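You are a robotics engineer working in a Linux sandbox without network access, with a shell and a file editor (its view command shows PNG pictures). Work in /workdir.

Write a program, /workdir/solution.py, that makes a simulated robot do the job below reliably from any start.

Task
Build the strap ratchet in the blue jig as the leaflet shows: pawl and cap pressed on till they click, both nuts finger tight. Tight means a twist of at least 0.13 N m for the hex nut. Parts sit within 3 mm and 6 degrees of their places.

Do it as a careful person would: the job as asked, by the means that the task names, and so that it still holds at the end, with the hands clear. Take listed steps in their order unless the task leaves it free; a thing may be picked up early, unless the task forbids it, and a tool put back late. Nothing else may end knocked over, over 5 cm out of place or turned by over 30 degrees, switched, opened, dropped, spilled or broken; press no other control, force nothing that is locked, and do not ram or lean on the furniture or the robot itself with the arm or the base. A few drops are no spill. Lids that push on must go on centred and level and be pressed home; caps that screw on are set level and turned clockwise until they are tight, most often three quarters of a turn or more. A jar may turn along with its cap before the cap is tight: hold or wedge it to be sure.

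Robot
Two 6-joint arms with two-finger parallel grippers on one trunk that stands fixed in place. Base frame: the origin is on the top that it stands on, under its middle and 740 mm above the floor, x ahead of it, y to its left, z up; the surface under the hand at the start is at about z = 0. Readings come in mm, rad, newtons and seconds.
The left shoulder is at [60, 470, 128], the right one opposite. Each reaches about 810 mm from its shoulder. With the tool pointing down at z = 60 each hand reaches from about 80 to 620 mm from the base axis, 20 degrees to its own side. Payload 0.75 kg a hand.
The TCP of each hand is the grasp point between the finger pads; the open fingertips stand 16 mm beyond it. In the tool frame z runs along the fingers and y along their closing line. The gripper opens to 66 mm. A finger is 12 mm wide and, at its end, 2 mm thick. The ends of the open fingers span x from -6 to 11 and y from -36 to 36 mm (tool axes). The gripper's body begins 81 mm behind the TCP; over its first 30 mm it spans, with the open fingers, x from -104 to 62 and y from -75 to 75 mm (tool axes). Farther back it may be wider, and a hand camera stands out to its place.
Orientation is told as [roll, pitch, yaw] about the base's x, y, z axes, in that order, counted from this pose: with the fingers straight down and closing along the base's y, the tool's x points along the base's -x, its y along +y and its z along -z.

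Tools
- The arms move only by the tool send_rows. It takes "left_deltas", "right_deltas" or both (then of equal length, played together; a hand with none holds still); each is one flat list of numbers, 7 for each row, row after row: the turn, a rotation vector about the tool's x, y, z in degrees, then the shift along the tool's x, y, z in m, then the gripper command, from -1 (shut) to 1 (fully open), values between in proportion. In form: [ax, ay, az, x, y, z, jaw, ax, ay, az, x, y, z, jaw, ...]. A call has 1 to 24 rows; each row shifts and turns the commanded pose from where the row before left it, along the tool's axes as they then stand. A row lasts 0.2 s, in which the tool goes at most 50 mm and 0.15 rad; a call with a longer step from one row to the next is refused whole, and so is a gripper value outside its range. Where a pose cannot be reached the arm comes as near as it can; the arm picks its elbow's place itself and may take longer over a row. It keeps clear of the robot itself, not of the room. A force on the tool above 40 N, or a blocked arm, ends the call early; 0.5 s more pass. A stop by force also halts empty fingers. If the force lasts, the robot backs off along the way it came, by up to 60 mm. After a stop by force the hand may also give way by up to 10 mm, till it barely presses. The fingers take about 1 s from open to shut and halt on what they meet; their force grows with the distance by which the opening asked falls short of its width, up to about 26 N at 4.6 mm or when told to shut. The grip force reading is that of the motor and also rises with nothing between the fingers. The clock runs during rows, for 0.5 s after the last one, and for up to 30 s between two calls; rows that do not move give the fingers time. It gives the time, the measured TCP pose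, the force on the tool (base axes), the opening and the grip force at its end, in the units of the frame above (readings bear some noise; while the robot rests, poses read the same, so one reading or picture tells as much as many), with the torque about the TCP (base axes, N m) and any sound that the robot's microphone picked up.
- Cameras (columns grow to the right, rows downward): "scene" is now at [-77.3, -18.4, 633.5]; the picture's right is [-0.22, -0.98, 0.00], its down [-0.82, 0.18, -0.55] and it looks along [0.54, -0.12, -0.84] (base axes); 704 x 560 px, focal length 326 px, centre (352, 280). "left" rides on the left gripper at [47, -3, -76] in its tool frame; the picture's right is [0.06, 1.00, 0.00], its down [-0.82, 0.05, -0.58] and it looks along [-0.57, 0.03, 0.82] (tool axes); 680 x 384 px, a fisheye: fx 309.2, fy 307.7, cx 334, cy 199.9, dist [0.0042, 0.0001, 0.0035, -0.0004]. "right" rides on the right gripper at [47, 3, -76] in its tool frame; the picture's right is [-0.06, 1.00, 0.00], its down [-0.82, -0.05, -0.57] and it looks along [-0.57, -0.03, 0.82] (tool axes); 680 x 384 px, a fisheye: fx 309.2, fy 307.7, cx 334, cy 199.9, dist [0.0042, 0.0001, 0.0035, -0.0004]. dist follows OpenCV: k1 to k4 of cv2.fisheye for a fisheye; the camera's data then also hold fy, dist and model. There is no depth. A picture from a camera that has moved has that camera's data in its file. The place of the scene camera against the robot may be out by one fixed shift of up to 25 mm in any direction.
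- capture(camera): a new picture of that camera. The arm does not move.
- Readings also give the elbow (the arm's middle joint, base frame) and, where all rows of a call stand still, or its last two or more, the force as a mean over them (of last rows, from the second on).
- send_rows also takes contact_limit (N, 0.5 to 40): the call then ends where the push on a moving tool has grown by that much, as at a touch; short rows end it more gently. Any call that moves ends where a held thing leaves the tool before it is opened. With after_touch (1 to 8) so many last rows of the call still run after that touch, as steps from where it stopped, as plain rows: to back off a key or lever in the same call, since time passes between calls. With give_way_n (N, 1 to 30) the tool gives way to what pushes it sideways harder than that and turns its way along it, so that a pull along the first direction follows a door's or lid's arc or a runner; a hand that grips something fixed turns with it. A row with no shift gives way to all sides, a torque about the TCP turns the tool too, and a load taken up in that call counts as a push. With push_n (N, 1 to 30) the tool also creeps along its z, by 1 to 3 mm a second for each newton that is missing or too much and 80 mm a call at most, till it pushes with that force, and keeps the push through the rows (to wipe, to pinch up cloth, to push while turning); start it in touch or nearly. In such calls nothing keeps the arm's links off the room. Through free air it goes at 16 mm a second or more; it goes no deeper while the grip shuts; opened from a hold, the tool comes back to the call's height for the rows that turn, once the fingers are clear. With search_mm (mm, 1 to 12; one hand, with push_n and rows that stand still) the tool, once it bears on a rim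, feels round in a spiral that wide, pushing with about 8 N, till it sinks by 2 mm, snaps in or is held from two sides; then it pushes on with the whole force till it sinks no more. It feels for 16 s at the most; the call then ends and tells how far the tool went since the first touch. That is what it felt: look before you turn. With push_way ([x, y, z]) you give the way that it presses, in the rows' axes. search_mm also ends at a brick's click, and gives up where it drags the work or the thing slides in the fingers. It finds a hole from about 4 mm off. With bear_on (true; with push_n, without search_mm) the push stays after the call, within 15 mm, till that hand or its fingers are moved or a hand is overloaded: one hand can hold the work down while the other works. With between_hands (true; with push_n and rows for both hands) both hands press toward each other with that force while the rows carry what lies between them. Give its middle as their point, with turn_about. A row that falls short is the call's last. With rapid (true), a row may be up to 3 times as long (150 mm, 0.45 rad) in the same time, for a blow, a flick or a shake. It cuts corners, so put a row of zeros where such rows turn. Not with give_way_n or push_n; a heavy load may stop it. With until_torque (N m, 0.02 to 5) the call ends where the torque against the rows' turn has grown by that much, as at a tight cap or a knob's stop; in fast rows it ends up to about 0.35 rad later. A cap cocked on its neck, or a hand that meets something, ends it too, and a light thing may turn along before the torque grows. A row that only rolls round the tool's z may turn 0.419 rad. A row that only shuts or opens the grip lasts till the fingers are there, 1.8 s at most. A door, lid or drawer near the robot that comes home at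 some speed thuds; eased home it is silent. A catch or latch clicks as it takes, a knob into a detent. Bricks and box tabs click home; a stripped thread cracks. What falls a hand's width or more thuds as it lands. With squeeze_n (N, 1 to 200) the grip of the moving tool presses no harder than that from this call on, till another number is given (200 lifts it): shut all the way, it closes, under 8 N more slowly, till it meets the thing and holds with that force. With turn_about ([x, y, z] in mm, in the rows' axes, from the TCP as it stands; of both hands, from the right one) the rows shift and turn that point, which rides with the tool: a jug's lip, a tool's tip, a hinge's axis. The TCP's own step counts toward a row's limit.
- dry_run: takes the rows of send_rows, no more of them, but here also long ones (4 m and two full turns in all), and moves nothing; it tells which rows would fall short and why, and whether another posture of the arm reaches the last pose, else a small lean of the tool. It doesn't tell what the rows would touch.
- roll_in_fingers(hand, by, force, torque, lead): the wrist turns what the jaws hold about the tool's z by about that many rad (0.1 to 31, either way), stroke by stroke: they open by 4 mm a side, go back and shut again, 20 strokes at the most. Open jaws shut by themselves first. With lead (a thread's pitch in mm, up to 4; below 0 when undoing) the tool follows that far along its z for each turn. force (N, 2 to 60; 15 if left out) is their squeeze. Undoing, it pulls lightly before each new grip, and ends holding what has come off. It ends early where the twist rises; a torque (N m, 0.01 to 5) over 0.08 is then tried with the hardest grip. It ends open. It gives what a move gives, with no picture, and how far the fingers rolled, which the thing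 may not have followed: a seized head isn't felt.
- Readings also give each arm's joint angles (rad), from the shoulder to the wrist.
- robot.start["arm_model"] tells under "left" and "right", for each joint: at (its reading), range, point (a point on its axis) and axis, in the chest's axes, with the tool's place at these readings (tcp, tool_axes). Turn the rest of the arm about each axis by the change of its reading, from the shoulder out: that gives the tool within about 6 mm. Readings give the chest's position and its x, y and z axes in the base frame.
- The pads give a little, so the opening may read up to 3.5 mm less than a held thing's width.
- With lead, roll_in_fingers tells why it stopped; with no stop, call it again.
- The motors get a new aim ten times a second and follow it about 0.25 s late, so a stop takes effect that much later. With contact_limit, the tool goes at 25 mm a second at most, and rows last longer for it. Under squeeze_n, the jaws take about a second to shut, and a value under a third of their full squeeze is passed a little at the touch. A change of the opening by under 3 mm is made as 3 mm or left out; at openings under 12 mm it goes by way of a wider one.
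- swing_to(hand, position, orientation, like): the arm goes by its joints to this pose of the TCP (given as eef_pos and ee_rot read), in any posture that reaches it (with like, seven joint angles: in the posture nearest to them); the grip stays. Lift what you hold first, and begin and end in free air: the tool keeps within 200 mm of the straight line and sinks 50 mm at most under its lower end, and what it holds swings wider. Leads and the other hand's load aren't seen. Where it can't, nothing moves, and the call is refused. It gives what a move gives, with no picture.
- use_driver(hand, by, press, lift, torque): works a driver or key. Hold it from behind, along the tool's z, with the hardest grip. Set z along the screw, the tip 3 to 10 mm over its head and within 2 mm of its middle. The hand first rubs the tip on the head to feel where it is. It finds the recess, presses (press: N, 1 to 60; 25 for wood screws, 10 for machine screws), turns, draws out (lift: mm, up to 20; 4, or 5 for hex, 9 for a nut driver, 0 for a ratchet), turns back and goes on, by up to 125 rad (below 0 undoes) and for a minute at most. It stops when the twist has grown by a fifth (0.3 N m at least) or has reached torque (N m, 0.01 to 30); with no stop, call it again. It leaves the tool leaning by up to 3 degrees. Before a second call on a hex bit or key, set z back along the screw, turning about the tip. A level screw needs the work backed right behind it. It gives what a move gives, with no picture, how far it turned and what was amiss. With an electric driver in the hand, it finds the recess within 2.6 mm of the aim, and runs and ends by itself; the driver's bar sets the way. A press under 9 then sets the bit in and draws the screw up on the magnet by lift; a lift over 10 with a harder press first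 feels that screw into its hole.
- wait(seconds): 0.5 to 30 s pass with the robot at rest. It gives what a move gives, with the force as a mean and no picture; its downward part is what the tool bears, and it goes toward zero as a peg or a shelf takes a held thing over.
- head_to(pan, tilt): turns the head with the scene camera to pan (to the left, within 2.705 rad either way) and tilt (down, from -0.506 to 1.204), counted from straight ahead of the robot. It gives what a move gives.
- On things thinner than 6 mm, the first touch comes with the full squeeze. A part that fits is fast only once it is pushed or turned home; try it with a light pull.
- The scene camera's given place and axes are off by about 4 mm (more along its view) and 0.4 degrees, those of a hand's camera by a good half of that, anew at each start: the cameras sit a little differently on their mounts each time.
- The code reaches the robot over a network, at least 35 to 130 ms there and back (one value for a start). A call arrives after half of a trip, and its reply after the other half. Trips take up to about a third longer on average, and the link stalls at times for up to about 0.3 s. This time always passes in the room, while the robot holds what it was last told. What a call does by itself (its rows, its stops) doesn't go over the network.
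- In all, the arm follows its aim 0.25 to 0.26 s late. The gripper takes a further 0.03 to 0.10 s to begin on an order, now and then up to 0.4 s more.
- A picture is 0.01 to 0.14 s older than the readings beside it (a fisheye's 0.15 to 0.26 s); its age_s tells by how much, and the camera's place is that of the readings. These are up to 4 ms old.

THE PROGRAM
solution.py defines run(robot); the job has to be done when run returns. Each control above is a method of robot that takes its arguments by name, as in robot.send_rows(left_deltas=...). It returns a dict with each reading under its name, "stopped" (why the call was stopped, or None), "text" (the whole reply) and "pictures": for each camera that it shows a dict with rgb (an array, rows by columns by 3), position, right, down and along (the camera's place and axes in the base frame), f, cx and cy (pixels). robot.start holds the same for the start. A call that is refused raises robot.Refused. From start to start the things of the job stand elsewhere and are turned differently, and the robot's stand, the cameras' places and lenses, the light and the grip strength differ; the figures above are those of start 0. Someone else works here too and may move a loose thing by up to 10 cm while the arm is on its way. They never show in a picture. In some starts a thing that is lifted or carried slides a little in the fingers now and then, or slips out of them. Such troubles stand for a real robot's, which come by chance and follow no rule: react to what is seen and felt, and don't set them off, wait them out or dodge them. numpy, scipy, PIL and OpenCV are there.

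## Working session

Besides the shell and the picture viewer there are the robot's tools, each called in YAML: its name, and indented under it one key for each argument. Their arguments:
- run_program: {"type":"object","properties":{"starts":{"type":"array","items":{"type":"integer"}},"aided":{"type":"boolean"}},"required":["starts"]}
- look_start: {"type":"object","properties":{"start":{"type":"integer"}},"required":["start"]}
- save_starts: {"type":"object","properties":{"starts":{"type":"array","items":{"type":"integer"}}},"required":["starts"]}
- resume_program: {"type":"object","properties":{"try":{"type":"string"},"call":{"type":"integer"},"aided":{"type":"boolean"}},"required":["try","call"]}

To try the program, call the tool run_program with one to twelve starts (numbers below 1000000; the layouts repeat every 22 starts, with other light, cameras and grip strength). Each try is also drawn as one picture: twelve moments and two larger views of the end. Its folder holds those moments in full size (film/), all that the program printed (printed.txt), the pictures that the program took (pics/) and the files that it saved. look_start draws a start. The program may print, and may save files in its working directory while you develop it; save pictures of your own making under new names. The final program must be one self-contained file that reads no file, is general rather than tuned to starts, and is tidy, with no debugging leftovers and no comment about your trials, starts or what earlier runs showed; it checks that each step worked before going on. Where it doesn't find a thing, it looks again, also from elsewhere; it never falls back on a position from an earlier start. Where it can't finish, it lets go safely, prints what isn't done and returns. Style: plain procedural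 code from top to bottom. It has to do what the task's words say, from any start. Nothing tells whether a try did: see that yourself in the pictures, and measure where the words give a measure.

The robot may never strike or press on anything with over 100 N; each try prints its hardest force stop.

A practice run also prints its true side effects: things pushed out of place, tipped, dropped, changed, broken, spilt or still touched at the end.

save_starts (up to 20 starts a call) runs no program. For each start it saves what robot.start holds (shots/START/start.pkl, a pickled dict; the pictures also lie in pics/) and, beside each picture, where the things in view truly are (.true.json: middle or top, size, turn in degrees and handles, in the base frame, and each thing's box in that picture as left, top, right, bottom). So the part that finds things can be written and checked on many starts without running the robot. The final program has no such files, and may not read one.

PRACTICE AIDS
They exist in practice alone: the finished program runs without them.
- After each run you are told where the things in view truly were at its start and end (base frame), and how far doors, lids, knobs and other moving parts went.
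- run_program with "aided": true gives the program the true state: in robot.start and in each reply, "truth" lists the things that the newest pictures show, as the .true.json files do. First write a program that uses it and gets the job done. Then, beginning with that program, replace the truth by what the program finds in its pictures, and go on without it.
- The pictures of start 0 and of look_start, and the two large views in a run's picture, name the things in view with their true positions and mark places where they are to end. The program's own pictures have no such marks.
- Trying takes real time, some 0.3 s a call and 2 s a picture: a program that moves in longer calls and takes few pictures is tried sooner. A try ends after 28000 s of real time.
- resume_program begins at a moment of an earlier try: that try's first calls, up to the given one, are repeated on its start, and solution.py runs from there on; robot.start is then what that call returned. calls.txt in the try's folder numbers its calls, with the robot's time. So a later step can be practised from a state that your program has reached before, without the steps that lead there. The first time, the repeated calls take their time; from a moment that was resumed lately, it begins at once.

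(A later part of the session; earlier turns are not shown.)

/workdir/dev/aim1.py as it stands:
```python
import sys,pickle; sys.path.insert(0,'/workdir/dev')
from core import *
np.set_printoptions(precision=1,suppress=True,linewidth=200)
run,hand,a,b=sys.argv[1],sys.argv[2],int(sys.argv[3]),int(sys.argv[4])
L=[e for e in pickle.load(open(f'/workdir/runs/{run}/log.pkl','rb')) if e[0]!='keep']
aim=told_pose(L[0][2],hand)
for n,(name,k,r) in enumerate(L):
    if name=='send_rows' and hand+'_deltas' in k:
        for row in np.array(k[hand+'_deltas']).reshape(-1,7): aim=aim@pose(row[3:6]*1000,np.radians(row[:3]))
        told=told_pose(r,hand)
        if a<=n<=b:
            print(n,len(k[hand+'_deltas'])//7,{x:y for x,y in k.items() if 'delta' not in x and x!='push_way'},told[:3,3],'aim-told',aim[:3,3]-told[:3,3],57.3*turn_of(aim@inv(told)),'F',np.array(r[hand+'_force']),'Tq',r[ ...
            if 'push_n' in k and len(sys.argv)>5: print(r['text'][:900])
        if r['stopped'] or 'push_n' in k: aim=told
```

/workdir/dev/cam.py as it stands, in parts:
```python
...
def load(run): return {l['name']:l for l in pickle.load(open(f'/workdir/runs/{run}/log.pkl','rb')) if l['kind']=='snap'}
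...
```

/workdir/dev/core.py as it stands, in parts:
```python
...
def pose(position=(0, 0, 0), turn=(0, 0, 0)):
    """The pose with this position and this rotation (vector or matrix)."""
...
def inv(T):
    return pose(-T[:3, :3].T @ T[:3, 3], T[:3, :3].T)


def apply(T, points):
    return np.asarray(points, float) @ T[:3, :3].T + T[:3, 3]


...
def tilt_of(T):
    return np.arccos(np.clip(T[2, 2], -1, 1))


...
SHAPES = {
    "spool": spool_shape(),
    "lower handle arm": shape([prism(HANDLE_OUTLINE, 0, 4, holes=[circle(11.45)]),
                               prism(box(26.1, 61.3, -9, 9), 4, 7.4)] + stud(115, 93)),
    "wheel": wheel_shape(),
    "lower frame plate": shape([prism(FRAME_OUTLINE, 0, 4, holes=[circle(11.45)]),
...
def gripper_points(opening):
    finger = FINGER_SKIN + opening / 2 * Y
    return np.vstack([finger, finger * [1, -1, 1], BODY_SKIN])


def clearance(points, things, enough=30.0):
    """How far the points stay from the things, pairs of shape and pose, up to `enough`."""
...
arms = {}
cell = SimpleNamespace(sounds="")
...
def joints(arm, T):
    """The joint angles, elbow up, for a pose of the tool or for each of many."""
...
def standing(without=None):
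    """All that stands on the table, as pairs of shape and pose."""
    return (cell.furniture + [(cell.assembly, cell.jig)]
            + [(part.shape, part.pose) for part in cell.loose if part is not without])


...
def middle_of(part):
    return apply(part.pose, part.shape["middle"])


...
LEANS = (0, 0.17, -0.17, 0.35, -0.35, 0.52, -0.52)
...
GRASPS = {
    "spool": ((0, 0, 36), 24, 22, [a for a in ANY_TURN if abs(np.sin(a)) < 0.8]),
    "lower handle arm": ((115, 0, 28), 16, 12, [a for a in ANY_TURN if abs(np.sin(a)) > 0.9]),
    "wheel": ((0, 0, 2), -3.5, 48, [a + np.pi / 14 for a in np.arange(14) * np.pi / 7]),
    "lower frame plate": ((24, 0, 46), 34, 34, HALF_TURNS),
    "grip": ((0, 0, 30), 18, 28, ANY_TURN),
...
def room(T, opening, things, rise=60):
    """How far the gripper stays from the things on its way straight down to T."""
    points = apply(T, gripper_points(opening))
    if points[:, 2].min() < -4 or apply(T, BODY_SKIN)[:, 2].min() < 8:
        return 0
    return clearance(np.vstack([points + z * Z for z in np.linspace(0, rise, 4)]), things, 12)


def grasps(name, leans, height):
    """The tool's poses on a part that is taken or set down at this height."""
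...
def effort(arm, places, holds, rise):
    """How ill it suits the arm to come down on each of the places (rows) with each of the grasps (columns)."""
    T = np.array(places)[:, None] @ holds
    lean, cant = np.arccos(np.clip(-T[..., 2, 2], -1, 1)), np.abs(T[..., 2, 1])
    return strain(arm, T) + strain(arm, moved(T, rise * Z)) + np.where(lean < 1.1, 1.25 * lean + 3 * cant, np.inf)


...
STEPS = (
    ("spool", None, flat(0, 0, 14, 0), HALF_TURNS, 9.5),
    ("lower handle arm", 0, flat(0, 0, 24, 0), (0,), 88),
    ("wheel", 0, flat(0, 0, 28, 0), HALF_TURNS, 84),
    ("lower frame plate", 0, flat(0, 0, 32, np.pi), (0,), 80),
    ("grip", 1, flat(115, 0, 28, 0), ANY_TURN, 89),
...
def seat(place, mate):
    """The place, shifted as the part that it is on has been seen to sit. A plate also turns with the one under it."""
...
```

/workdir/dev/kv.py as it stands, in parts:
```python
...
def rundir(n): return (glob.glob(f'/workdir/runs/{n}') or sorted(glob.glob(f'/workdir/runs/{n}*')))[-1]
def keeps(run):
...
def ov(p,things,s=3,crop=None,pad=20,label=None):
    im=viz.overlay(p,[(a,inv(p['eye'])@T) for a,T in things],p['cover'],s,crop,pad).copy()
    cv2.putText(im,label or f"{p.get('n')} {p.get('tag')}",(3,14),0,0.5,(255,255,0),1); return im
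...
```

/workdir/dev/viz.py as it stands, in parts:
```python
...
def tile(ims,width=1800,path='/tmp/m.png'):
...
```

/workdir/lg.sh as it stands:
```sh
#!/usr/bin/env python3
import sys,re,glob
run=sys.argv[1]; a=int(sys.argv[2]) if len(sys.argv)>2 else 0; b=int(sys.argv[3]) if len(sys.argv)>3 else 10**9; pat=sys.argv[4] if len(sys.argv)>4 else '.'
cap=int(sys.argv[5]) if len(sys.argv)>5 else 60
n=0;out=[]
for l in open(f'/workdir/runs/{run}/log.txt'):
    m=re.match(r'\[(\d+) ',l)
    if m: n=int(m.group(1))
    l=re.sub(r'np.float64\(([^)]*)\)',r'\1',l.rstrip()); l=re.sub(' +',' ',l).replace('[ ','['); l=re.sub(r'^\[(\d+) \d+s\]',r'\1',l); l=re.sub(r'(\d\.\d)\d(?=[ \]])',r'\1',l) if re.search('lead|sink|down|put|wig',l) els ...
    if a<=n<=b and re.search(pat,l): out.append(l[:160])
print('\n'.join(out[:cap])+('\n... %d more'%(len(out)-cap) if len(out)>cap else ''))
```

```bash
cd /workdir && ./lg.sh 039_start12 462 485 . 70; python3 dev/aim1.py 039_start12 right 468 482
```

```text
462 lead 18 [-1.8 -1.5 13.0 -1.2 0.4 0.0] pull [4. 3.2 10.1]
463 lead 18 [-1.1 -1.1 12.6 -1.2 0.3 -0.0] pull [5. 4.2 10.4]
464 lead 18 [0.7 -0.8 12.5 -0.9 -0.0 -0.1] pull [4.3 5. 10.4]
465 lead 18 [0.8 -0.6 12.3 -0.9 -0.1 -0.1] pull [3.5 5.7 10.5]
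466 lead 18 [0.8 -0.5 12.2 -0.8 -0.0 0.0] pull [2.7 6.2 10.6]
467 lead 10 [1.1 0.1 10.3 -0.5 -0.1 0.0] pull [1.7 6.2 6.3]
468 sink [1.2 0.4 7.3 -0.4 -0.1 -0.0] pull [1.6 6. 5.3]
469 sink [1.6 0.7 3.7 -0.4 -0.1 -0.1] pull [1.2 5.7 4.9]
470 sink [1.8 1.1 3.4 0.0 -0.3 0.1] pull [1.1 5.4 1.1]
471 sink [1.9 1.1 3.4 0.1 -0.4 0.2] pull [1. 5.4 -2.9]
472 sink [2.0 1.3 3.3 0.3 -0.5 0.2] pull [0.9 5.3 -6.8]
473 held found 0.64 [2.93 0.09 -8.39 -0.06 -1.47 1.43] w 17.0
473 jig found 0.80 [-0.17 0.86 0.34 0. 0. -0.02]
473 mate found 0.97 [0.7 -0.25 -0.06 0.06 0. -0.14]
473 put 0 [-0.1 0.0 12.0 1.6 -1.3 -1.0] pull [0.9 5.3 -6.8]
 !! 475 send_rows stopped in row 3 (right hand): the torque grew by the amount asked; the commanded pose is now the measured one []
475 stroke False q5 0.27 w 17.0 tq -0.13 height 11.9 tips -10.4 lag 0.0
478 nut 0.74 [-1.53 0.95 1.83] to tool [4.65 6.72 -0.18] yaw -3
 !! 479 send_rows stopped in row 7 (right hand): the force on the tool passed its limit at 40 N (the readings are from after the stop); the commanded pose is no
479 TROUBLE the right arm was stopped on its way
485 jig found 0.49 [0.11 -0.09 3.28 0. 0. -0.42]
485 built nut [0.16 0.28 0.24 0.27] [-0.12 -0.57 9.18 0.02 -0. -20.78]
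485 MISPLACED nut
468 3 {} [352.4 -60.3 123.9] aim-told [1.6 6.  5.4] [ 1.9 -0.3 -0.2] F [ 1.1 -0.9 22.2] Tq [-0.43, 0.31, 0.03] w 18.1 
469 3 {} [352.8 -60.  120.3] aim-told [1.2 5.7 5. ] [ 1.9 -0.3 -0.1] F [ 0.5 -0.7 24. ] Tq [-0.39, 0.27, 0.02] w 17.8 
470 3 {} [352.9 -59.7 120.1] aim-told [1.1 5.4 1.2] [ 1.4 -0.2 -0.4] F [ 3.6  2.8 29.4] Tq [-0.37, 0.43, 0.1] w 17.0 
471 3 {} [353.  -59.7 120.1] aim-told [ 1.   5.4 -2.8] [ 1.3 -0.1 -0.5] F [ 3.4  2.3 32.8] Tq [-0.49, 0.39, 0.06] w 17.0 
472 3 {} [353.1 -59.6 120. ] aim-told [ 0.9  5.3 -6.7] [ 1.   0.  -0.5] F [ 3.3  1.3 36.5] Tq [-0.45, 0.5, 0.13] w 17.0 
474 3 {} [353.  -59.6 120.1] aim-told [ 1.   5.3 -2.1] [ 1.   0.  -0.5] F [ -8.7 -15.5  23.2] Tq [0.18, 0.02, 0.1] w 17.0 
475 12 {'until_torque': 0.15} [354.2 -60.9 120.6] aim-told [-0.2  6.6 -2.6] [  -4.6   -9.3 -132.7] F [-1.1 -0.7  0.9] Tq [-0.15, -0.01, -0.13] w 17.0 stopped in row 3 (right hand): the torque grew by the amount
476 4 {} [357.  -65.2 122.8] aim-told [-2.8  4.3  2.8] [ 0.8  0.2 -0.2] F [-3.6 -8.9 -4.5] Tq [0.08, -0.35, 0.06] w 31.8 
477 3 {} [357.  -65.1 122.9] aim-told [-2.8  4.2  2.7] [ 0.8  0.2 -0.2] F [-3.  -8.8 -4. ] Tq [0.05, -0.29, 0.02] w 31.8 
479 12 {} [352.4 -63.1 129.9] aim-told [-2.8  1.2 13.5] [ 3.8 -1.8 -1.6] F [-4.8 -5.7 -7.6] Tq [0.12, -0.16, -0.04] w 32.2 stopped in row 7 (right hand): the force on the tool passed 
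482 3 {} [351.7 -64.  127.4] aim-told [0.7 0.9 2.5] [ 0.2 -0.1 -0.3] F [4.5 6.3 1. ] Tq [-0.07, -0.02, -0.01] w 42.2 
```

```bash
cd /workdir && ./lg.sh 039_start12 955 966 . 20; echo; ./lg.sh 039_start1 1089 1102 . 24; echo;  ./lg.sh 039_start1 1205 1262 . 50
```

```text
955 ===== nut plan right from [232. -68. 10.] tilt 0 lean -0 turn -60 to [353. -66. 104.] [0.94 0.72 0.98 0. 1.45 -0.11]
957 seen nut found 0.98 free 0.98 tilt 1 [-1.55 1.71 -2.03 -0.07 -0.04 0.3 ]
958 down [0.4 1.3 14.3] lag 8.4
958 closed 31.1 short 14.3
958 TROUBLE the fingers missed the nut
962 ===== nut plan right from [231. -71. 8.] tilt 0 lean -0 turn -60 to [353. -66. 104.] [0.94 0.72 0.98 0. 1.45 -0.11]
964 seen nut found 0.97 free 0.97 tilt 1 [0.14 -0.13 -0.41 -0.07 -0.04 -0.22]
965 down [0.7 1.3 13.7] lag 7.8
965 closed 31.1 short 13.7
965 TROUBLE the fingers missed the nut

1089 ===== nut plan left from [97. -9. 9.] tilt 0 lean -0 turn 0 to [302. 198. 96.] [-0.85 0.28 1.66 0. 1.2 -0.04]
1092 seen nut found 0.87 free 0.89 tilt 2 [-2.22 3.05 -2.41 0.05 -0.04 0.88]
1093 down [0.4 -13.1 14.1] lag 7.9
1093 closed 31.2 short 14.1
1093 TROUBLE the fingers missed the nut
1098 ===== nut plan left from [95. -6. 6.] tilt 0 lean -0 turn 0 to [302. 198. 96.] [-0.85 0.28 1.66 0. 1.2 -0.04]
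1100 seen nut found 0.89 free 0.83 tilt 11 [-0.07 0.5 -0.48 0.06 -0.03 -0.38]
1101 down [1.6 -11.6 14.8] lag 8.7
1101 closed 31.2 short 14.9
1101 TROUBLE the fingers missed the nut

1205 held found 0.91 [-0.26 -0.02 -0.12 0.5 -0.63 0.46] w 17.9
1205 jig found 0.74 [-0.27 2.39 1.75 0. 0. 0.1 ]
1205 mate found 0.91 [0.8 0.97 -0.11 -0.07 0. -0.46]
1205 put 0 [0.1 -0.4 12.5 1.3 -2.1 -0.0] pull [11. 0.5 -2.2]
1207 stroke True q5 2.54 w 17.9 tq 0.08 height 11.8 tips 1.5 lag 1.6
1210 nut 0.93 [-1.05 0.36 -0.87] to tool [1.35 -0.85 15.1 ] yaw -0
1210 down [-1.2 1. -0.1] lag -2.1
1211 down [-1.1 0.7 0.0] lag -1.9
1212 down [0.6 -1.3 0.1] lag -1.7
1213 down [0.3 -0.3 0.1] lag -1.8
1215 stroke True q5 2.54 w 17.9 tq 0.03 height 9.5 tips 6.8 lag -0.4
1218 nut 0.92 [1.23 -0.1 0.31] to tool [2.01 -0.06 17.66] yaw 0
1218 down [-0.6 1.8 2.4 ] lag -3.6
1219 down [-0.6 -0.0 2.4] lag -1.1
1220 down [0.5 0.3 2.7] lag 1.7
1221 down [1.0 0.5 0.3] lag 2.1
1223 stroke True q5 2.53 w 17.9 tq 0.02 height 8.3 tips 6.1 lag 2.8
1226 nut 0.97 [0.46 -0.38 -0.41] to tool [1.01 -0.94 17.86] yaw 1
1226 down [-1.2 0.6 2.5] lag -3.5
1227 down [-0.8 0.1 2.7] lag -0.6
1228 down [1.0 0.7 1.4] lag 0.9
1229 down [1.1 0.4 0.7 ] lag 1.6
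1231 stroke True q5 2.54 w 18.2 tq 0.03 height 6.5 tips 6.1 lag 2.1
1234 nut 0.96 [-0.16 -1.18 -0.03] to tool [-0.5 0.81 19.68] yaw 0
1234 down [0.9 -0.3 4.3] lag -1.3
1235 down [0.2 -1.0 3.8] lag 2.7
1236 down [-0.2 -0.1 0.0] lag 2.9
1238 stroke True q5 2.54 w 18.2 tq 0.09 height 5.0 tips 5.6 lag 2.3
1241 nut 0.92 [0.29 0.24 -0.17] to tool [1.67 -1.2 18.88] yaw 1
1242 down [-10.1 -2.5 10.9] lag 6.5
1243 down [-1.8 0.9 6.7] lag 7.3
1244 TROUBLE the fingers missed the nut
1251 jig found 0.77 [-0.18 1.82 0.67 0. 0. -0.08]
1251 built nut [0.38 0.9 0.9 0.91] [0.62 -0.13 7.39 0.01 0. 15.7 ]
1252 nut 0.87 [2.14 -0.05 0.45] to tool [-7.86 7.39 58.28] yaw -30
1253 down [-10.4 -2.2 11.4] lag 7.0
1254 TROUBLE the fingers missed the nut
1260 jig found 0.77 [-0.18 1.96 0.58 0. 0. -0.05]
1260 built nut [0.31 0.88 0.88 0.91] [0.66 -0.17 7.28 0.01 0.01 16.79]
1261 nut 0.85 [2.19 0.02 0.62] to tool [-7.96 8.02 58.31] yaw -30
1262 down [-11.2 -2.4 10.8] lag 6.4
```

```bash
cd /workdir && ./lg.sh 039_start17 0 9999 "=====|TROUBLE|put |built |MISPL|!!|push|tighten|SOUND|sweep|hint" 45 | cut -c1-150; echo; ./lg.sh 039_start5 0 9999 "=====|TROUBLE|put |built |MISPL|!!|push|tighten|SOUND|sweep|hint" 30 | cut -c1-150
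```

```text
105 sweep 26 unseen 178 missing [] [('lower h', 1.06), ('lower f', 0.9), ('upper f', 0.87), ('upper h', 0.98), ('wheel', 0.98), ('wheel', 0.8), ('spoo
105 ===== spool plan right from [441. -42. 46.] tilt 0 lean 20 turn -15 to [350. 2. 16.] [0.98 0.76 1.17 0.14 0.88 -0.4 ]
124 put 0 [-0.6 0.1 2.3 3.1 3.9 1.1] pull [-2.3 2. -5.1]
129 built spool [0.9 0.9 0.9 0.9] [0.17 -0.04 -0.14 0.02 0.1 1.81]
130 ===== lower handle arm plan_relay left from [404. 325. 67.] tilt 0 lean -0 turn 75 to [195. 105. 0.] [-1.4 0.72 1.28 0. 1.14 -0.62]
153 ===== lower handle arm plan right from [169. 58. 43.] tilt 0 lean -0 turn 105 to [350. 2. 26.] [0.88 0.65 1.31 0. 1.18 0.62]
176 put 0 [0.4 0.3 0.8 -0.6 -1.1 0.2] pull [-0.3 0.5 4.9]
181 built lower handle arm [0.92 0.92 0.92 0.92] [0.19 0.16 0.13 0.39 0.07 -0.19]
181 ===== wheel plan right from [352. -238. 23.] tilt 0 lean 20 turn -13 to [350. 2. 30.] [0.97 0.77 1.2 0.17 0.85 -0.46]
202 put 0 [-0.0 0.0 0.9 0.2 0.2 0.9] pull [-2.9 0.9 -4.3]
207 built wheel [0.81 0.8 0.81 0.74] [-0.32 -0. 1.15 0.05 -0.02 1. ]
207 ===== lower frame plate plan left from [331. 308. 60.] tilt 0 lean 10 turn 180 to [350. 2. 34.] [-0.96 0.77 1.03 -0.1 1.21 0.64]
229 put 0 [0.9 0.2 0.2 1.1 -0.8 -0.2] pull [-0.6 -3.6 5.4]
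234 built lower frame plate [0.97 0.97 0.95 0.65] [0.24 -0.11 0.13 -0.19 -0.23 -0.09]
238 ===== grip plan right from [181. -395. 36.] tilt 0 lean -0 turn 30 to [350. -113. 30.] [0.89 0.64 1.3 0. 1.2 -0.67]
263 put 0 [2.7 -0.5 0.9 -0.0 -0.2 0.4] pull [-1.1 -0.6 -2.1]
268 built grip [0.52 0.47 0.46 0.49] [-1.35 1.39 1.08 -0.14 -0.1 -0.06]
268 MISPLACED grip
273 sweep 2 unseen 1 missing ['grip'] []
336 sweep 22 unseen 152 missing ['grip'] []
336 TROUBLE not found: grip
347 sweep 2 unseen 1 missing ['grip'] []
405 sweep 21 unseen 164 missing ['grip'] []
405 TROUBLE not found: grip
416 sweep 3 unseen 0 missing ['grip'] []
475 sweep 22 unseen 156 missing ['grip'] []
475 TROUBLE not found: grip
489 sweep 3 unseen 3 missing ['grip'] []
555 sweep 23 unseen 164 missing ['grip'] []
555 TROUBLE not found: grip
567 sweep 3 unseen 4 missing ['grip'] []
636 sweep 25 unseen 169 missing ['grip'] []
636 TROUBLE not found: grip
651 sweep 4 unseen 1 missing ['grip'] []
653 hint grip 0.64 [397.93 -105.54 19.03] near [(0.0, 91), (0.0, 89), (0.0, 86), (0.0, 85)]
719 sweep 24 unseen 176 missing ['grip'] []
719 TROUBLE not found: grip
730 sweep 3 unseen 0 missing ['grip'] []
788 sweep 23 unseen 169 missing ['grip'] []
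788 TROUBLE not found: grip
797 sweep 2 unseen 2 missing ['grip'] []
856 sweep 22 unseen 174 missing ['grip'] []
856 TROUBLE not found: grip
867 sweep 3 unseen 1 missing ['grip'] []
920 sweep 21 unseen 189 missing ['grip'] []
... 9 more

91 sweep 21 unseen 273 missing [] [('lower h', 1.01), ('lower f', 0.83), ('upper f', 0.94), ('upper h', 0.97), ('wheel', 0.98), ('wheel', 0.94), ('spo
92 ===== spool plan left from [166. 61. 46.] tilt 0 lean -0 turn -150 to [350. 100. 15.] [-0.91 0.69 1.26 0. 1.19 0.14]
114 put 0 [0.3 0.3 0.0 0.1 0.1 0.2] pull [1.1 -0.8 3. ]
119 built spool [0.92 0.92 0.92 0.93] [-0.26 -0.17 -0.6 0.14 -0.05 -0.61]
119 ===== lower handle arm plan left from [437. 434. 67.] tilt 0 lean 20 turn 75 to [350. 101. 25.] [-1.12 0.86 0.99 0.3 1.08 -0.98]
141 put 0 [0.8 0.3 1.2 -0.2 0.2 -0.0] pull [0.4 -0.9 -2.9]
146 built lower handle arm [0.98 0.98 0.98 0.97] [0.85 0.23 0.68 0.28 -0.11 0.06]
147 ===== wheel plan_relay right from [357. -156. 21.] tilt 0 lean -0 turn -39 to [160. 0. 0.] [1.36 0.78 1.25 0. 1.12 0.46]
174 ===== wheel plan left from [160. 1. 2.] tilt 0 lean -0 turn -167 to [350. 101. 29.] [-0.91 0.7 1.27 0. 1.17 0.43]
 !! 183 send_rows stopped in row 6 (left hand): the held thing left the tool; the commanded pose is now the measured one []
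183 TROUBLE the wheel slipped out of the fingers
192 sweep 1 unseen 24 missing [] [('wheel', 0.93)]
197 ===== wheel plan left from [161. 0. 6.] tilt 0 lean -0 turn -167 to [350. 101. 29.] [-0.91 0.7 1.27 0. 1.17 0.43]
203 TROUBLE the fingers missed the wheel
212 ===== wheel plan left from [159. 1. 2.] tilt 0 lean -0 turn -167 to [350. 101. 29.] [-0.91 0.7 1.27 0. 1.17 0.43]
215 TROUBLE the fingers missed the wheel
224 ===== wheel plan left from [159. 2. 2.] tilt 0 lean -0 turn -167 to [350. 101. 29.] [-0.91 0.7 1.27 0. 1.17 0.43]
227 TROUBLE the fingers missed the wheel
236 ===== wheel plan left from [159. 1. 1.] tilt 0 lean -0 turn -167 to [350. 101. 29.] [-0.91 0.7 1.27 0. 1.17 0.43]
239 TROUBLE the fingers missed the wheel
248 ===== wheel plan left from [158. 2. 2.] tilt 0 lean -0 turn -167 to [350. 101. 29.] [-0.91 0.7 1.27 0. 1.17 0.43]
251 TROUBLE the fingers missed the wheel
260 ===== wheel plan left from [159. 1. 2.] tilt 0 lean -0 turn -167 to [350. 101. 29.] [-0.91 0.7 1.27 0. 1.17 0.43]
263 TROUBLE the fingers missed the wheel
272 ===== wheel plan left from [159. 1. 2.] tilt 0 lean -0 turn -167 to [350. 101. 29.] [-0.91 0.7 1.27 0. 1.17 0.43]
275 TROUBLE the fingers missed the wheel
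284 ===== wheel plan left from [159. 2. 1.] tilt 0 lean -0 turn -167 to [350. 101. 29.] [-0.91 0.7 1.27 0. 1.17 0.43]
287 TROUBLE the fingers missed the wheel
296 ===== wheel plan left from [159. 1. 2.] tilt 0 lean -0 turn -167 to [350. 101. 29.] [-0.91 0.7 1.27 0. 1.17 0.43]
299 TROUBLE the fingers missed the wheel
... 4 more
```

```bash
cd /workdir && ./lg.sh 039_start5 147 216 . 70 | cut -c1-140; cat dev/viz.py | head -40
```

```text
147 ===== wheel plan_relay right from [357. -156. 21.] tilt 0 lean -0 turn -39 to [160. 0. 0.] [1.36 0.78 1.25 0. 1.12 0.46]
152 seen wheel found 0.96 free 0.96 tilt 0 [0.47 -2.65 1.78 0.01 -0.04 0.11]
153 down [-0.4 0.3 4.4] lag -1.7
154 down [-0.4 0.2 1.2] lag -0.4
155 down [-0.0 -0.4 -0.9] lag -1.3
156 closed 46.9 short -0.9
158 held found 0.98 [0.53 0.24 0.86 0.04 -0.2 -0.14] w 46.9
161 held found 0.95 [-0.03 0.02 0.1 -0.14 -0.18 -3.37] w 46.4
162 sink [-0.9 0.2 10.1 0.1 0.2 3.4] pull [0.4 2.1 2. ]
163 sink [-0.6 0.1 6.3 0.1 0.1 3.3] pull [0.3 1.8 1.9]
164 sink [-0.5 0.4 1.6 0.1 0.1 3.4] pull [0.6 1.7 2.6]
165 sink [0.1 0.2 0.4 0.2 -0.1 3.8] pull [0.5 1. -0.2]
166 sink [1.3 0.4 0.1 0.1 -0.5 3.7] pull [0.7 0. -3.9]
174 ===== wheel plan left from [160. 1. 2.] tilt 0 lean -0 turn -167 to [350. 101. 29.] [-0.91 0.7 1.27 0. 1.17 0.43]
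179 seen wheel found 0.97 free 0.98 tilt 1 [1.02 1.13 -0.38 -0.07 -0.04 0.04]
180 down [0.2 0.4 2.5] lag -3.7
181 down [-0.0 0.1 0.2] lag -3.4
182 closed 46.0 short 0.3
 !! 183 send_rows stopped in row 6 (left hand): the held thing left the tool; the commanded pose is now the measured one []
183 TROUBLE the wheel slipped out of the fingers
192 sweep 1 unseen 24 missing [] [('wheel', 0.93)]
197 ===== wheel plan left from [161. 0. 6.] tilt 0 lean -0 turn -167 to [350. 101. 29.] [-0.91 0.7 1.27 0. 1.17 0.43]
202 seen wheel found 0.98 free 0.98 tilt 1 [1.17 2.16 -4.3 -0.03 -0.03 -0.28]
203 down [1.8 -3.1 14.5] lag 8.3
203 closed 60.1 short 14.5
203 TROUBLE the fingers missed the wheel
212 ===== wheel plan left from [159. 1. 2.] tilt 0 lean -0 turn -167 to [350. 101. 29.] [-0.91 0.7 1.27 0. 1.17 0.43]
214 seen wheel found 0.98 free 0.98 tilt 1 [0.23 -0.21 -0.07 -0.08 -0.07 0.04]
215 down [1.0 -3.7 14.8] lag 8.7
215 closed 60.1 short 14.9
215 TROUBLE the fingers missed the wheel
from core import *
from PIL import Image
def overlay(pic,things,others=(),s=3,crop=None,pad=20):
    im=(255*(pic['rgb']/255.)**0.7).astype('uint8'); im=cv2.resize(im,None,fx=s,fy=s,interpolation=cv2.INTER_CUBIC); U=[]
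    for i,(part,T) in enumerate(things):
        p,t=visible_edges(pic,part,T,[x for j,x in enumerate(things) if j!=i]+list(others))
        if not len(p): continue
        uv=pixels(pic,apply(T,p)); U.append(uv)
        for u in (uv+0.5)*s-0.5: cv2.circle(im,tuple(int(round(x*8)) for x in u),8,[(0,255,0),(255,0,255),(0,255,255),(255,255,0),(255,60,60)][i%5],-1,cv2.LINE_AA,3)
    if crop is None and U:
        U=np.vstack(U); a=(U.min(0)-pad).clip(0).astype(int); b=(U.max(0)+pad).astype(int); crop=(a[0],a[1],b[0],b[1])
    return im[crop[1]*s:crop[3]*s,crop[0]*s:crop[2]*s] if crop else im
def tile(ims,width=1800,path='/tmp/m.png'):
    x=y=h=0;P=[]
    for im in ims:
        if x+im.shape[1]>width and x: x=0;y+=h;h=0
        P.append((x,y));x+=im.shape[1]+4;h=max(h,im.shape[0]+4)
    W=Image.new('RGB',(max(p[0]+im.shape[1] for p,im in zip(P,ims)),y+h))
    for p,im in zip(P,ims): W.paste(Image.fromarray(im),p)
    W.save(path)
```

```bash
cd /workdir && ./lg.sh 039_start17 238 270 . 40 | cut -c1-140; cat > dev/sh.py <<'EOF'
"""sh.py RUN n1 n2 ... : overlays of kept pictures at these call numbers"""
import sys; sys.path.insert(0,'/workdir/dev')
from kv import *
K=keeps(sys.argv[1]); ims=[]; seen=set()
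for a in sys.argv[2:]:
    n,_,tag=a.partition(':')
    c=[p for p in K if p['n']==int(n) and tag in p['tag']]
    if not c: print('none',a); continue
    p=c[-1]
    if tag=='' and len(c)>1: print(n,[q['tag'] for q in c])
    things=[(p['shape'] if 'shape' in p else SHAPES[p['name']],p['T'])] if 'T' in p else []
    ims.append(ov(p,things,1,(0,0,680,384)) if 'shape' in p or not things else np.hstack([ov(p,things,2,None,25)]))
viz.tile(ims)
EOF
python3 dev/sh.py 039_start17 268:built 268:jig 263:hand
```

```text
238 ===== grip plan right from [181. -395. 36.] tilt 0 lean -0 turn 30 to [350. -113. 30.] [0.89 0.64 1.3 0. 1.2 -0.67]
242 seen grip found 0.95 free 0.96 tilt 1 [-0.61 0.29 1.11 0.1 -0.3 3.19]
243 down [1.8 0.9 4.2] lag -0.8
244 down [-1.3 -0.3 -1.4] lag -2.3
245 down [-0.0 0.5 -1.6] lag -2.5
246 closed 26.5 short -1.6
248 held found 0.78 [0.32 0.17 0.48 0.3 -0.57 -0.52] w 26.5
248 checkpoint held4
250 held found 0.75 [-0.03 -0.01 0.03 -0.02 0.02 0.56] w 26.5
250 jig found 0.79 [0.38 0.65 0.81 0. 0. 0.09]
250 mate found 0.86 [-0.27 0.06 0.02 0. -0. 0.05]
251 lead 92 [-0.1 0.6 90.0 0.2 0.8 0.0] pull [-0.5 0. 5.5]
252 lead 92 [-0.2 0.6 89.1 0.3 1.0 0.1] pull [0.1 -0.2 6.4]
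253 lead 87 [-0.2 -0.3 86.2 0.1 1.3 0.0] pull [-0.1 0.3 5.3]
254 lead 84 [0.3 -0.3 85.6 0.0 1.2 0.1] pull [-0.3 0.3 3.3]
255 sink [0.8 -0.3 61.0 0. 1.1 0.1] pull [-0.5 -0.2 2.9]
256 sink [0.3 -0.4 36.3 0.0 1.2 0.2] pull [-0.4 0.3 2.7]
257 sink [0.4 -0.4 11.4 -0.0 1.2 0.3 ] pull [-0.4 0.2 2.6]
258 sink [0.5 -0.6 6.9 0.0 1.1 0.2] pull [-0.6 0.3 3.1]
259 sink [0.4 -0.5 3.7 0.0 1.1 0.2] pull [-0.5 0.3 2.3]
260 sink [0.6 -0.8 0.4 0.0 1.1 0.3] pull [-0.8 0.3 1.6]
261 sink [0.9 -0.9 0.3 -0.0 1.1 0.2] pull [-1. 0.1 -0.4]
262 sink [1.7 -0.6 -0.0 -0.0 0.8 0.2] pull [-1.1 -0.6 -2.1]
263 held found 0.81 [-0. -0.02 -0.12 0.51 -0.9 -0.03] w 26.5
263 jig found 0.59 [0.94 0.66 -0.14 0. 0. -0.02]
263 mate found 0.18 [-0.25 0.1 0.07 -0. -0.05 0.11]
263 put 0 [2.7 -0.5 0.9 -0.0 -0.2 0.4] pull [-1.1 -0.6 -2.1]
268 jig found 0.71 [0.88 0.42 1.27 0. 0. 0.08]
268 built grip [0.52 0.47 0.46 0.49] [-1.35 1.39 1.08 -0.14 -0.1 -0.06]
268 MISPLACED grip
```

View /tmp/m.png

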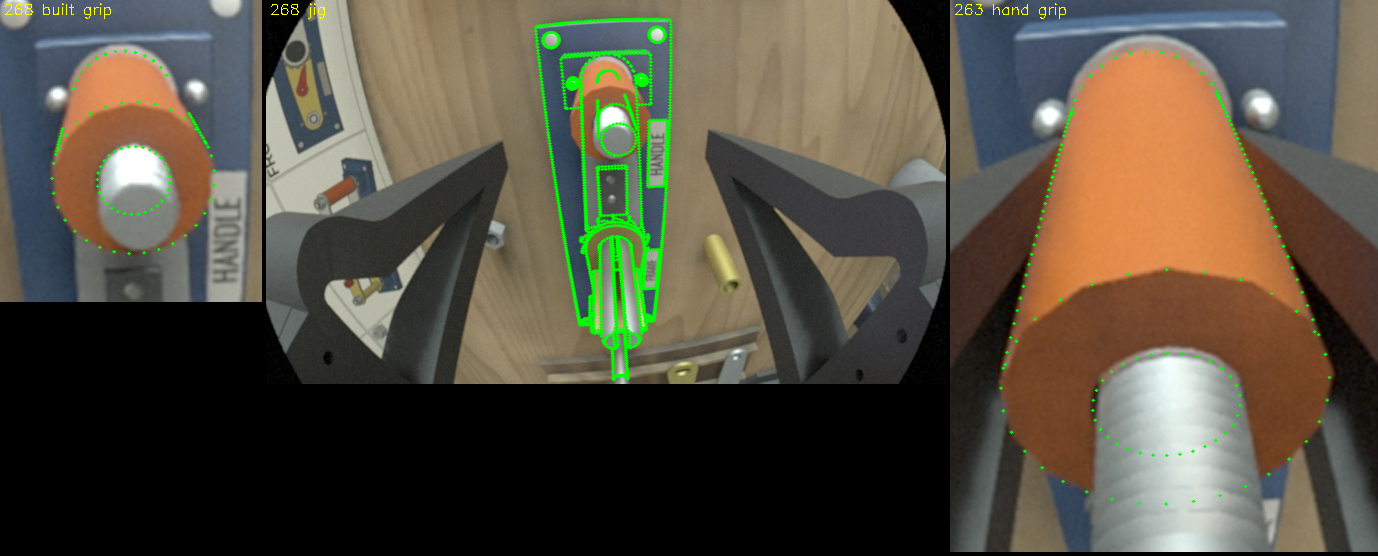

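```bash
cd /workdir && ./lg.sh 039_start1 430 503 . 90 | grep -v "jig found\|mate found" | cut -c1-110; python3 dev/sh.py 039_start1 451:hand 456:hand 461:built 474:hand 480:hand 485:built 503:hand 508:built
```

```text
430 built cap [0.86 0.86 0.86 0.84] [-0.22 1.03 -0.19 0.02 0.04 0.66]
430 checkpoint built10
430 ===== pawl plan left from [188. -57. 7.] tilt 0 lean 10 turn 135 to [304. 153. 96.] [-0.99 0.41 1.49 0.17 
435 seen pawl found 0.88 free 0.95 tilt 2 [1.93 -0.28 0.02 0.06 0.03 -0.04]
436 down [-0.6 0.7 -0.2] lag -6.9
437 down [-0.5 -0.2 -2.4] lag -9.2
438 closed 16.7 short -2.4
440 held found 0.86 [0.79 -0.09 0.49 0.04 -0.8 3.66] w 16.7
440 checkpoint held10
443 held found 0.83 [-0.06 0.03 0.19 0.2 -0.04 -0.09] w 16.7
444 lead 13 [0.4 -0.3 13.5 0.4 1.0 0.1] pull [2.4 2.1 3.2]
445 lead 11 [-0.4 -0.0 10.3 0.3 1.3 0.1 ] pull [2.4 1.6 3.8]
446 lead 8 [-0.7 -0.2 8.4 0.1 1.5 0.0] pull [2.7 0.8 3.3]
447 lead 6 [-1.0 -0.4 4.4 -0.0 2.0 0.1] pull [3.1 -0. 4.7]
448 sink [-0.2 0.0 2.9 -0.0 1.8 0.0] pull [2.7 0.7 2.2]
449 sink [-0.0 0.3 2.4 0.2 1.6 -0.0] pull [2.4 0.7 -1.2]
450 sink [0.3 0.8 1.8 0.5 1.3 0.1] pull [2. 1.1 -4.7]
451 held found 0.85 [0.06 -0.05 -1.06 0.51 0.64 2.03] w 16.7
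451 put 0 [1.3 -0.6 3.5 0.2 0.7 -1.8] pull [2. 1.1 -4.7]
454 sink [1.7 -0.1 2.3 0.4 0.7 -1.9 ] pull [1.5 1.4 -5.7]
455 sink [2.2 0.0 0.6 0.6 0.4 -1.8 ] pull [1.5 1.9 -8.1]
456 held found 0.90 [-1. 0.08 -2.15 0.58 -0.46 6.96] w 16.3
456 put 1 [1.2 -0.2 2.6 0.5 1.2 -8.2 ] pull [1.5 1.9 -8.1]
461 built pawl [0.54 0.95 0.95 0.95] [0.48 -0.98 0.76 0.11 -0. -10.25]
461 MISPLACED pawl
461 ===== pawl plan left from [300. 144. 103.] tilt 0 lean -0 turn 15 to [305. 154. 96.] [-0.92 0.4 1.49 0. 1.
464 seen pawl found 0.95 free 0.95 tilt 1 [0.35 1.59 2.54 0.11 -0.04 -0.24]
465 down [-0.7 -1.2 2.0] lag -4.0
466 down [-0.6 0.5 -1.4] lag -5.5
467 closed 16.7 short -1.5
469 held found 0.97 [-0.63 0.36 -0.05 -0.32 -0.49 29.3 ] w 16.7
469 checkpoint held10
471 held found 0.97 [-0.07 -0.01 0.29 -0.21 0.03 0.08] w 16.7
472 lead 13 [-0.4 0.1 12.3 0.6 1. -0.0] pull [2.7 1.3 5.8]
473 lead 10 [-0.4 -0.1 10.6 0.6 1. -0.0] pull [2.9 0.8 5. ]
474 lead 8 [0.0 -0.2 9.6 0.4 1. 0.0] pull [3.2 0.8 3.4]
475 lead 7 [-0.3 0. 3.4 0.0 1.6 -0.1 ] pull [3.1 0.6 7.1]
476 sink [0.0 0.2 2.7 0.0 1.6 -0.1] pull [2.9 1. 3.9]
477 sink [0.5 0.3 1.7 0.1 1.6 -0.1] pull [2.8 1.4 0.9]
478 sink [0.6 0.5 1.3 0.2 1.4 -0.1] pull [2.7 1.5 -2.2]
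479 sink [0.8 0.8 0.0 0.4 1.2 -0.1] pull [2.4 1.7 -4. ]
480 held found 0.97 [0.31 0.01 -1.06 0.12 -0.13 0.75] w 16.7
480 put 0 [-0.0 0.2 0.2 0.4 1.0 -0.8] pull [2.4 1.7 -4. ]
485 built pawl [0.54 0.95 0.94 0.94] [-0.14 -0.42 3.15 0.07 0. 42.64]
485 MISPLACED pawl
485 ===== pawl plan left from [309. 143. 105.] tilt 0 lean -0 turn 15 to [305. 152. 96.] [-0.92 0.4 1.49 -0. 1
487 seen pawl found 0.91 free 0.91 tilt 2 [1.24 1.22 -0.3 0.11 -0.04 -0.64]
488 down [-2.5 -1.9 0.9] lag -5.1
489 down [-0.0 0.5 -0.0] lag -5.2
490 closed 16.0 short -0.1
492 held found 0.98 [-0.09 -0.19 -0.19 -0.28 0.16 2.97] w 16.0
492 checkpoint held10
494 held found 0.95 [0.01 0.01 -0.06 -0.19 -0.21 -0.26] w 16.0
495 lead 13 [0.3 -0.1 12.7 0.6 0.7 -0.1] pull [2.4 1.3 4.4]
496 lead 10 [-0.0 -0.3 9.5 0.4 1.1 0.0] pull [2.8 1.2 5.1]
497 lead 7 [-0.2 -0.3 6.2 0.1 1.4 0.0] pull [3.1 1. 5.8]
498 sink [0.6 0.1 4.2 0.2 1.4 0.0] pull [2.6 1.8 3.8]
499 sink [0.5 0.5 1.0 0.2 1.3 0.1] pull [2.2 1.8 3. ]
500 sink [0.6 0.7 0.7 0.3 1.1 0.1] pull [2.1 1.8 0.5]
501 sink [0.6 0.7 0.6 0.4 1.0 0.1] pull [2.1 1.8 -1.8]
 SOUND 502 heard snap
502 sink [0.3 0.3 -0.2 0.5 0.9 0.0] pull [2.5 1.4 -3.4]
503 held found 0.99 [0.06 0.01 -0.06 0.12 -0.42 1.29] w 16.0
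503 put 0 [-0.0 -0.1 0.4 0.5 0.5 -1.0] pull [2.5 1.4 -3.4]
none 474:hand
```

View /tmp/m.png

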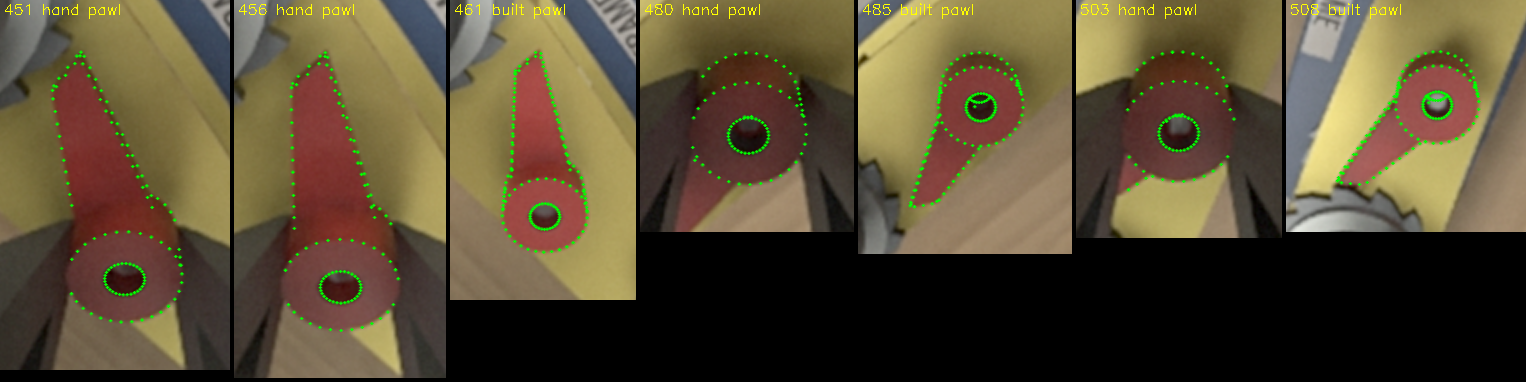

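```bash
cd /workdir && cat dev/plan1.py; cat > dev/pl2.py <<'EOF'
import sys; sys.path.insert(0,'/workdir/dev')
from kv import *
d=pickle.load(open(rundir(sys.argv[1])+'/ck_%s.pkl'%sys.argv[2],'rb')); arms.update(d['arms']); cell.__dict__.update(d['cell'].__dict__)
core.passable=lambda a,T:True
name,mate,place,turns,entry=STEPS[len(cell.built)]
seated=cell.jig@seat(place,mate); places=[seated@pose(turn=a*Z) for a in turns]
for part in [p for p in cell.loose if p.name==name]:
    print(name,middle_of(part))
    for leans in (LEANS,LEANS+(0.7,-0.7)):
      holds=grasps(name,leans,min(part.pose[2,3],places[0][2,3])); things=standing(part)+cell.stands
      for arm in arms.values():
        a=effort(arm,[part.pose],holds,35)[0]; b=effort(arm,places,holds,entry+22)
        c=a+b; print(arm.hand,np.isfinite(a).sum(),np.isfinite(b).sum(),np.isfinite(c).sum())
        for p,g in list(zip(*np.unravel_index(np.argsort(c,None),c.shape)))[:4]:
            if np.isfinite(c[p,g]): print('   cost %.2f'%c[p,g],'lean %.0f'%(180-57.3*tilt_of(holds[g])),'room %.1f %.1f'%(room(part.pose@holds[g],min(GRASPS[name][2]+12,66),things),room(places[p]@holds[g],GRASPS[name][2]+8,things,entry+22)),joints(arm,places[p]@holds[g]))
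EOF
python3 dev/pl2.py 039_start5 built2; python3 dev/aim1.py 039_start5 left 180 186
```

```text
from kv import *
import time as tm, core, pickle
core.say=print; core.passable=lambda a,T: joints(a,T)[2]<2.35
def tpose(t,name):
    return flat(*t["centre"], np.radians(t["yaw"]) + np.pi * ("frame" in name) + np.pi / 6 * (name == "nut")) @ pose(-SHAPES[name]['middle'])
for s in range(int(sys.argv[1]),22,2):
    st=pickle.load(open(f'/workdir/shots/{s}/start.pkl','rb')); set_up(st)
    P=survey('036_start0') if 0 else None
    T=json.load(open(f'/workdir/shots/{s}/pics/000_scene.true.json'))['things']
    lf=truth(s,'leaflet')
    if lf: cell.furniture.append((LEAFLET,flat(*lf[0]['centre'][:2],0,np.radians(lf[0]['yaw']))))
    cell.jig=jig_in_scene(prepare(st['pictures']['scene']))
    if cell.jig is None: print(s,'nojig'); continue
    cell.stands=[(S,flat(*truth(s,n)[0]['centre'][:2],0,np.radians(truth(s,n)[0]['yaw']))) for S,n in((BOARD,'board'),(REST,'rest'))]
    cell.loose=[SimpleNamespace(name=n,shape=SHAPES[n],pose=tpose(t,n),tilt=t['tilt']) for n in LOOKS for t in truth(s,n)]
    for p in cell.loose:
        if p.pose[2,3]<5 or p.tilt>5: p.pose[2,3]=0
    out=[];t0=tm.time()
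    for name,mate,place,turns,entry in STEPS:
        places=[cell.jig@place@pose(turn=a*Z) for a in turns]; leans=(0,) if name=='nut' else LEANS
        parts=[p for p in cell.loose if p.name==name]; r='none'
        for pl in (plan,plan_relay):
            w=next(((p,w) for p in parts for w in [pl(p,places,entry+22,leans)] if w),None)
            if w:
                p,(arm,G,P)=w; r=arm.hand[0]+'%d'%round(180-57.3*tilt_of(G))
                if pl is plan_relay:
                    p.pose=P; w=plan(p,places,entry+22,leans); r+='>'+(w[0].hand[0]+'%d'%round(180-57.3*tilt_of(w[1])) if w else 'FAIL')
                forget(p); break
        else: r='FAIL' if parts else '?'
        out.append(name[:2]+name[6:7]+':'+r); cell.built.append((SHAPES[name],place)); cell.assembly=joined([(JIG,np.eye(4))]+cell.built)
    print(s,cell.jig[:2,3].round(),' '.join(out),'%.0fs'%(tm.time()-t0),flush=True)
wheel [ 356.78 -155.94   21.31]
left 0 172 0
right 91 16 14
   cost 2.59 lean 30 room 7.0 -2.9 [ 1.14  0.97  0.89 -0.17  0.78  0.32]
   cost 3.11 lean 30 room 7.0 -0.7 [ 1.05  0.98  0.88  0.2   0.8  -0.4 ]
   cost 3.82 lean 30 room -2.4 -1.7 [1.05 0.96 0.93 0.21 0.77 2.72]
   cost 3.89 lean 30 room 7.0 -0.7 [ 1.05  0.98  0.88  0.2   0.8  -0.4 ]
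left 6 204 4
   cost 4.08 lean 40 room 1.6 6.2 [-0.74  0.46  1.87 -1.1   0.42  1.54]
   cost 5.18 lean 40 room -2.4 6.5 [-0.74  0.46  1.9  -1.14  0.42 -1.55]
   cost 6.45 lean 40 room -4.0 6.1 [-0.63  0.58  1.7  -0.95  0.81 -1.31]
   cost 6.91 lean 40 room 5.4 5.7 [-0.64  0.57  1.68 -0.94  0.81  1.8 ]
right 113 32 24
   cost 2.59 lean 30 room 7.0 -2.9 [ 1.14  0.97  0.89 -0.17  0.78  0.32]
   cost 3.11 lean 30 room 7.0 -0.7 [ 1.05  0.98  0.88  0.2   0.8  -0.4 ]
   cost 3.52 lean 40 room 6.8 -1.5 [ 1.04  0.89  1.11  0.43  0.51 -0.62]
   cost 3.72 lean 40 room -2.4 -1.5 [0.93 1.   0.91 0.7  0.86 1.9 ]
wheel [ 366.46 -257.17   22.67]
left 0 172 0
right 89 16 12
   cost 2.92 lean 30 room 8.3 -2.9 [ 1.14  0.97  0.89 -0.17  0.78  0.32]
   cost 3.27 lean 30 room 8.3 -0.7 [ 1.05  0.98  0.88  0.2   0.8  -0.4 ]
   cost 3.51 lean 30 room 8.3 -0.7 [ 1.05  0.98  0.88  0.2   0.8  -0.4 ]
   cost 3.56 lean 30 room 8.4 -1.7 [1.05 0.96 0.93 0.21 0.77 2.72]
left 0 204 0
right 111 32 22
   cost 2.92 lean 30 room 8.3 -2.9 [ 1.14  0.97  0.89 -0.17  0.78  0.32]
   cost 2.94 lean 40 room 8.3 -2.4 [1.03 0.88 1.14 0.45 0.48 2.49]
   cost 3.03 lean 40 room 8.3 -3.0 [ 1.16  0.88  1.16 -0.38  0.45 -2.6 ]
   cost 3.14 lean 40 room 8.2 -1.5 [ 1.04  0.89  1.11  0.43  0.51 -0.62]
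180 9 {} [159.3  -1.3  20.8] aim-told [ 0.1 -1.6  3.7] [-0.5 -0.1 -0.1] F [ 1.4 -1.7  4.7] Tq [0.31, 0.0, -0.05] w 60.5 
181 3 {} [159.1  -1.5  18.5] aim-told [ 0.1 -1.9  3.4] [-0.4 -0.  -0.2] F [ 1.6 -1.7  4.1] Tq [0.31, 0.01, -0.06] w 60.5 
182 3 {} [159.1  -1.4  18.1] aim-told [ 0.1 -2.   3.8] [-0.5 -0.1 -0.2] F [0.1 3.7 6.6] Tq [-0.06, -0.16, 0.04] w 46.0 
183 6 {} [159.4  -3.1  49.3] aim-told [ 1.1 -6.1 26.4] [-3.2 -0.6 -0.1] F [ 2.1 -6.6  0.8] Tq [0.27, 0.12, 0.01] w 0.0 stopped in row 6 (left hand): the held thing left the tool; 
184 3 {} [158.9  -3.1  49.2] aim-told [0.5 0.  0.1] [ 0.1 -0.1  0.1] F [ 0.5 -2.7  0.7] Tq [0.08, -0.05, -0.02] w 29.9 
185 19 {} [158.2  -1.7 250.6] aim-told [ 0.6 -2.6 -5.1] [ 0.5  0.2 -0.2] F [-4.  18.3 -8.6] Tq [-0.31, -0.09, 0.02] w 29.9 
```

```bash
cd /workdir && cat >> dev/pl2.py <<'EOF'
arm=arms['right']; holds=grasps(name,LEANS,20); b=effort(arm,places,holds,entry+22)
for p,g in list(zip(*np.unravel_index(np.argsort(b,None),b.shape)))[:8]:
    T=places[p]@holds[g]
    for op in (56,50):
        P=apply(T,gripper_points(op)); P=np.vstack([P+z*Z for z in np.linspace(0,entry+22,4)])
        d=np.array([clearance(x[None],[(cell.assembly,cell.jig)],12) if x[2]<140 else 12 for x in P]); k=d.argmin()
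        print('%.2f'%b[p,g],op,'%.1f'%d[k],apply(inv(cell.jig),P[k]),end=' | ')
    print()
EOF
python3 dev/pl2.py 039_start5 built2 | tail -8
```

```text
1.88 56 -2.9 [116.44   2.81  86.6 ] | 1.88 50 -2.9 [116.44   2.81  86.6 ] | 
1.88 56 -2.9 [116.44   2.81  86.6 ] | 1.88 50 -2.9 [116.44   2.81  86.6 ] | 
1.96 56 -0.7 [111.73  -2.65 104.17] | 1.96 50 -0.7 [111.73  -2.65 104.17] | 
1.96 56 -0.7 [111.73  -2.65 104.17] | 1.96 50 -0.7 [111.73  -2.65 104.17] | 
2.81 56 -1.7 [113.98   3.67  84.88] | 2.81 50 -1.7 [113.98   3.67  84.88] | 
2.81 56 -1.7 [113.98   3.67  84.88] | 2.81 50 -1.7 [113.98   3.67  84.88] | 
2.92 56 -3.1 [117.33   2.1  103.92] | 2.92 50 -3.1 [117.33   2.1  103.92] | 
2.92 56 -3.1 [117.33   2.1  103.92] | 2.92 50 -3.1 [117.33   2.1  103.92] | 
```

```bash
cd /workdir && python3 dev/sh.py 039_start12 478:nut 485:jig 485:built 1019:jig
```

```text
(no output)
```

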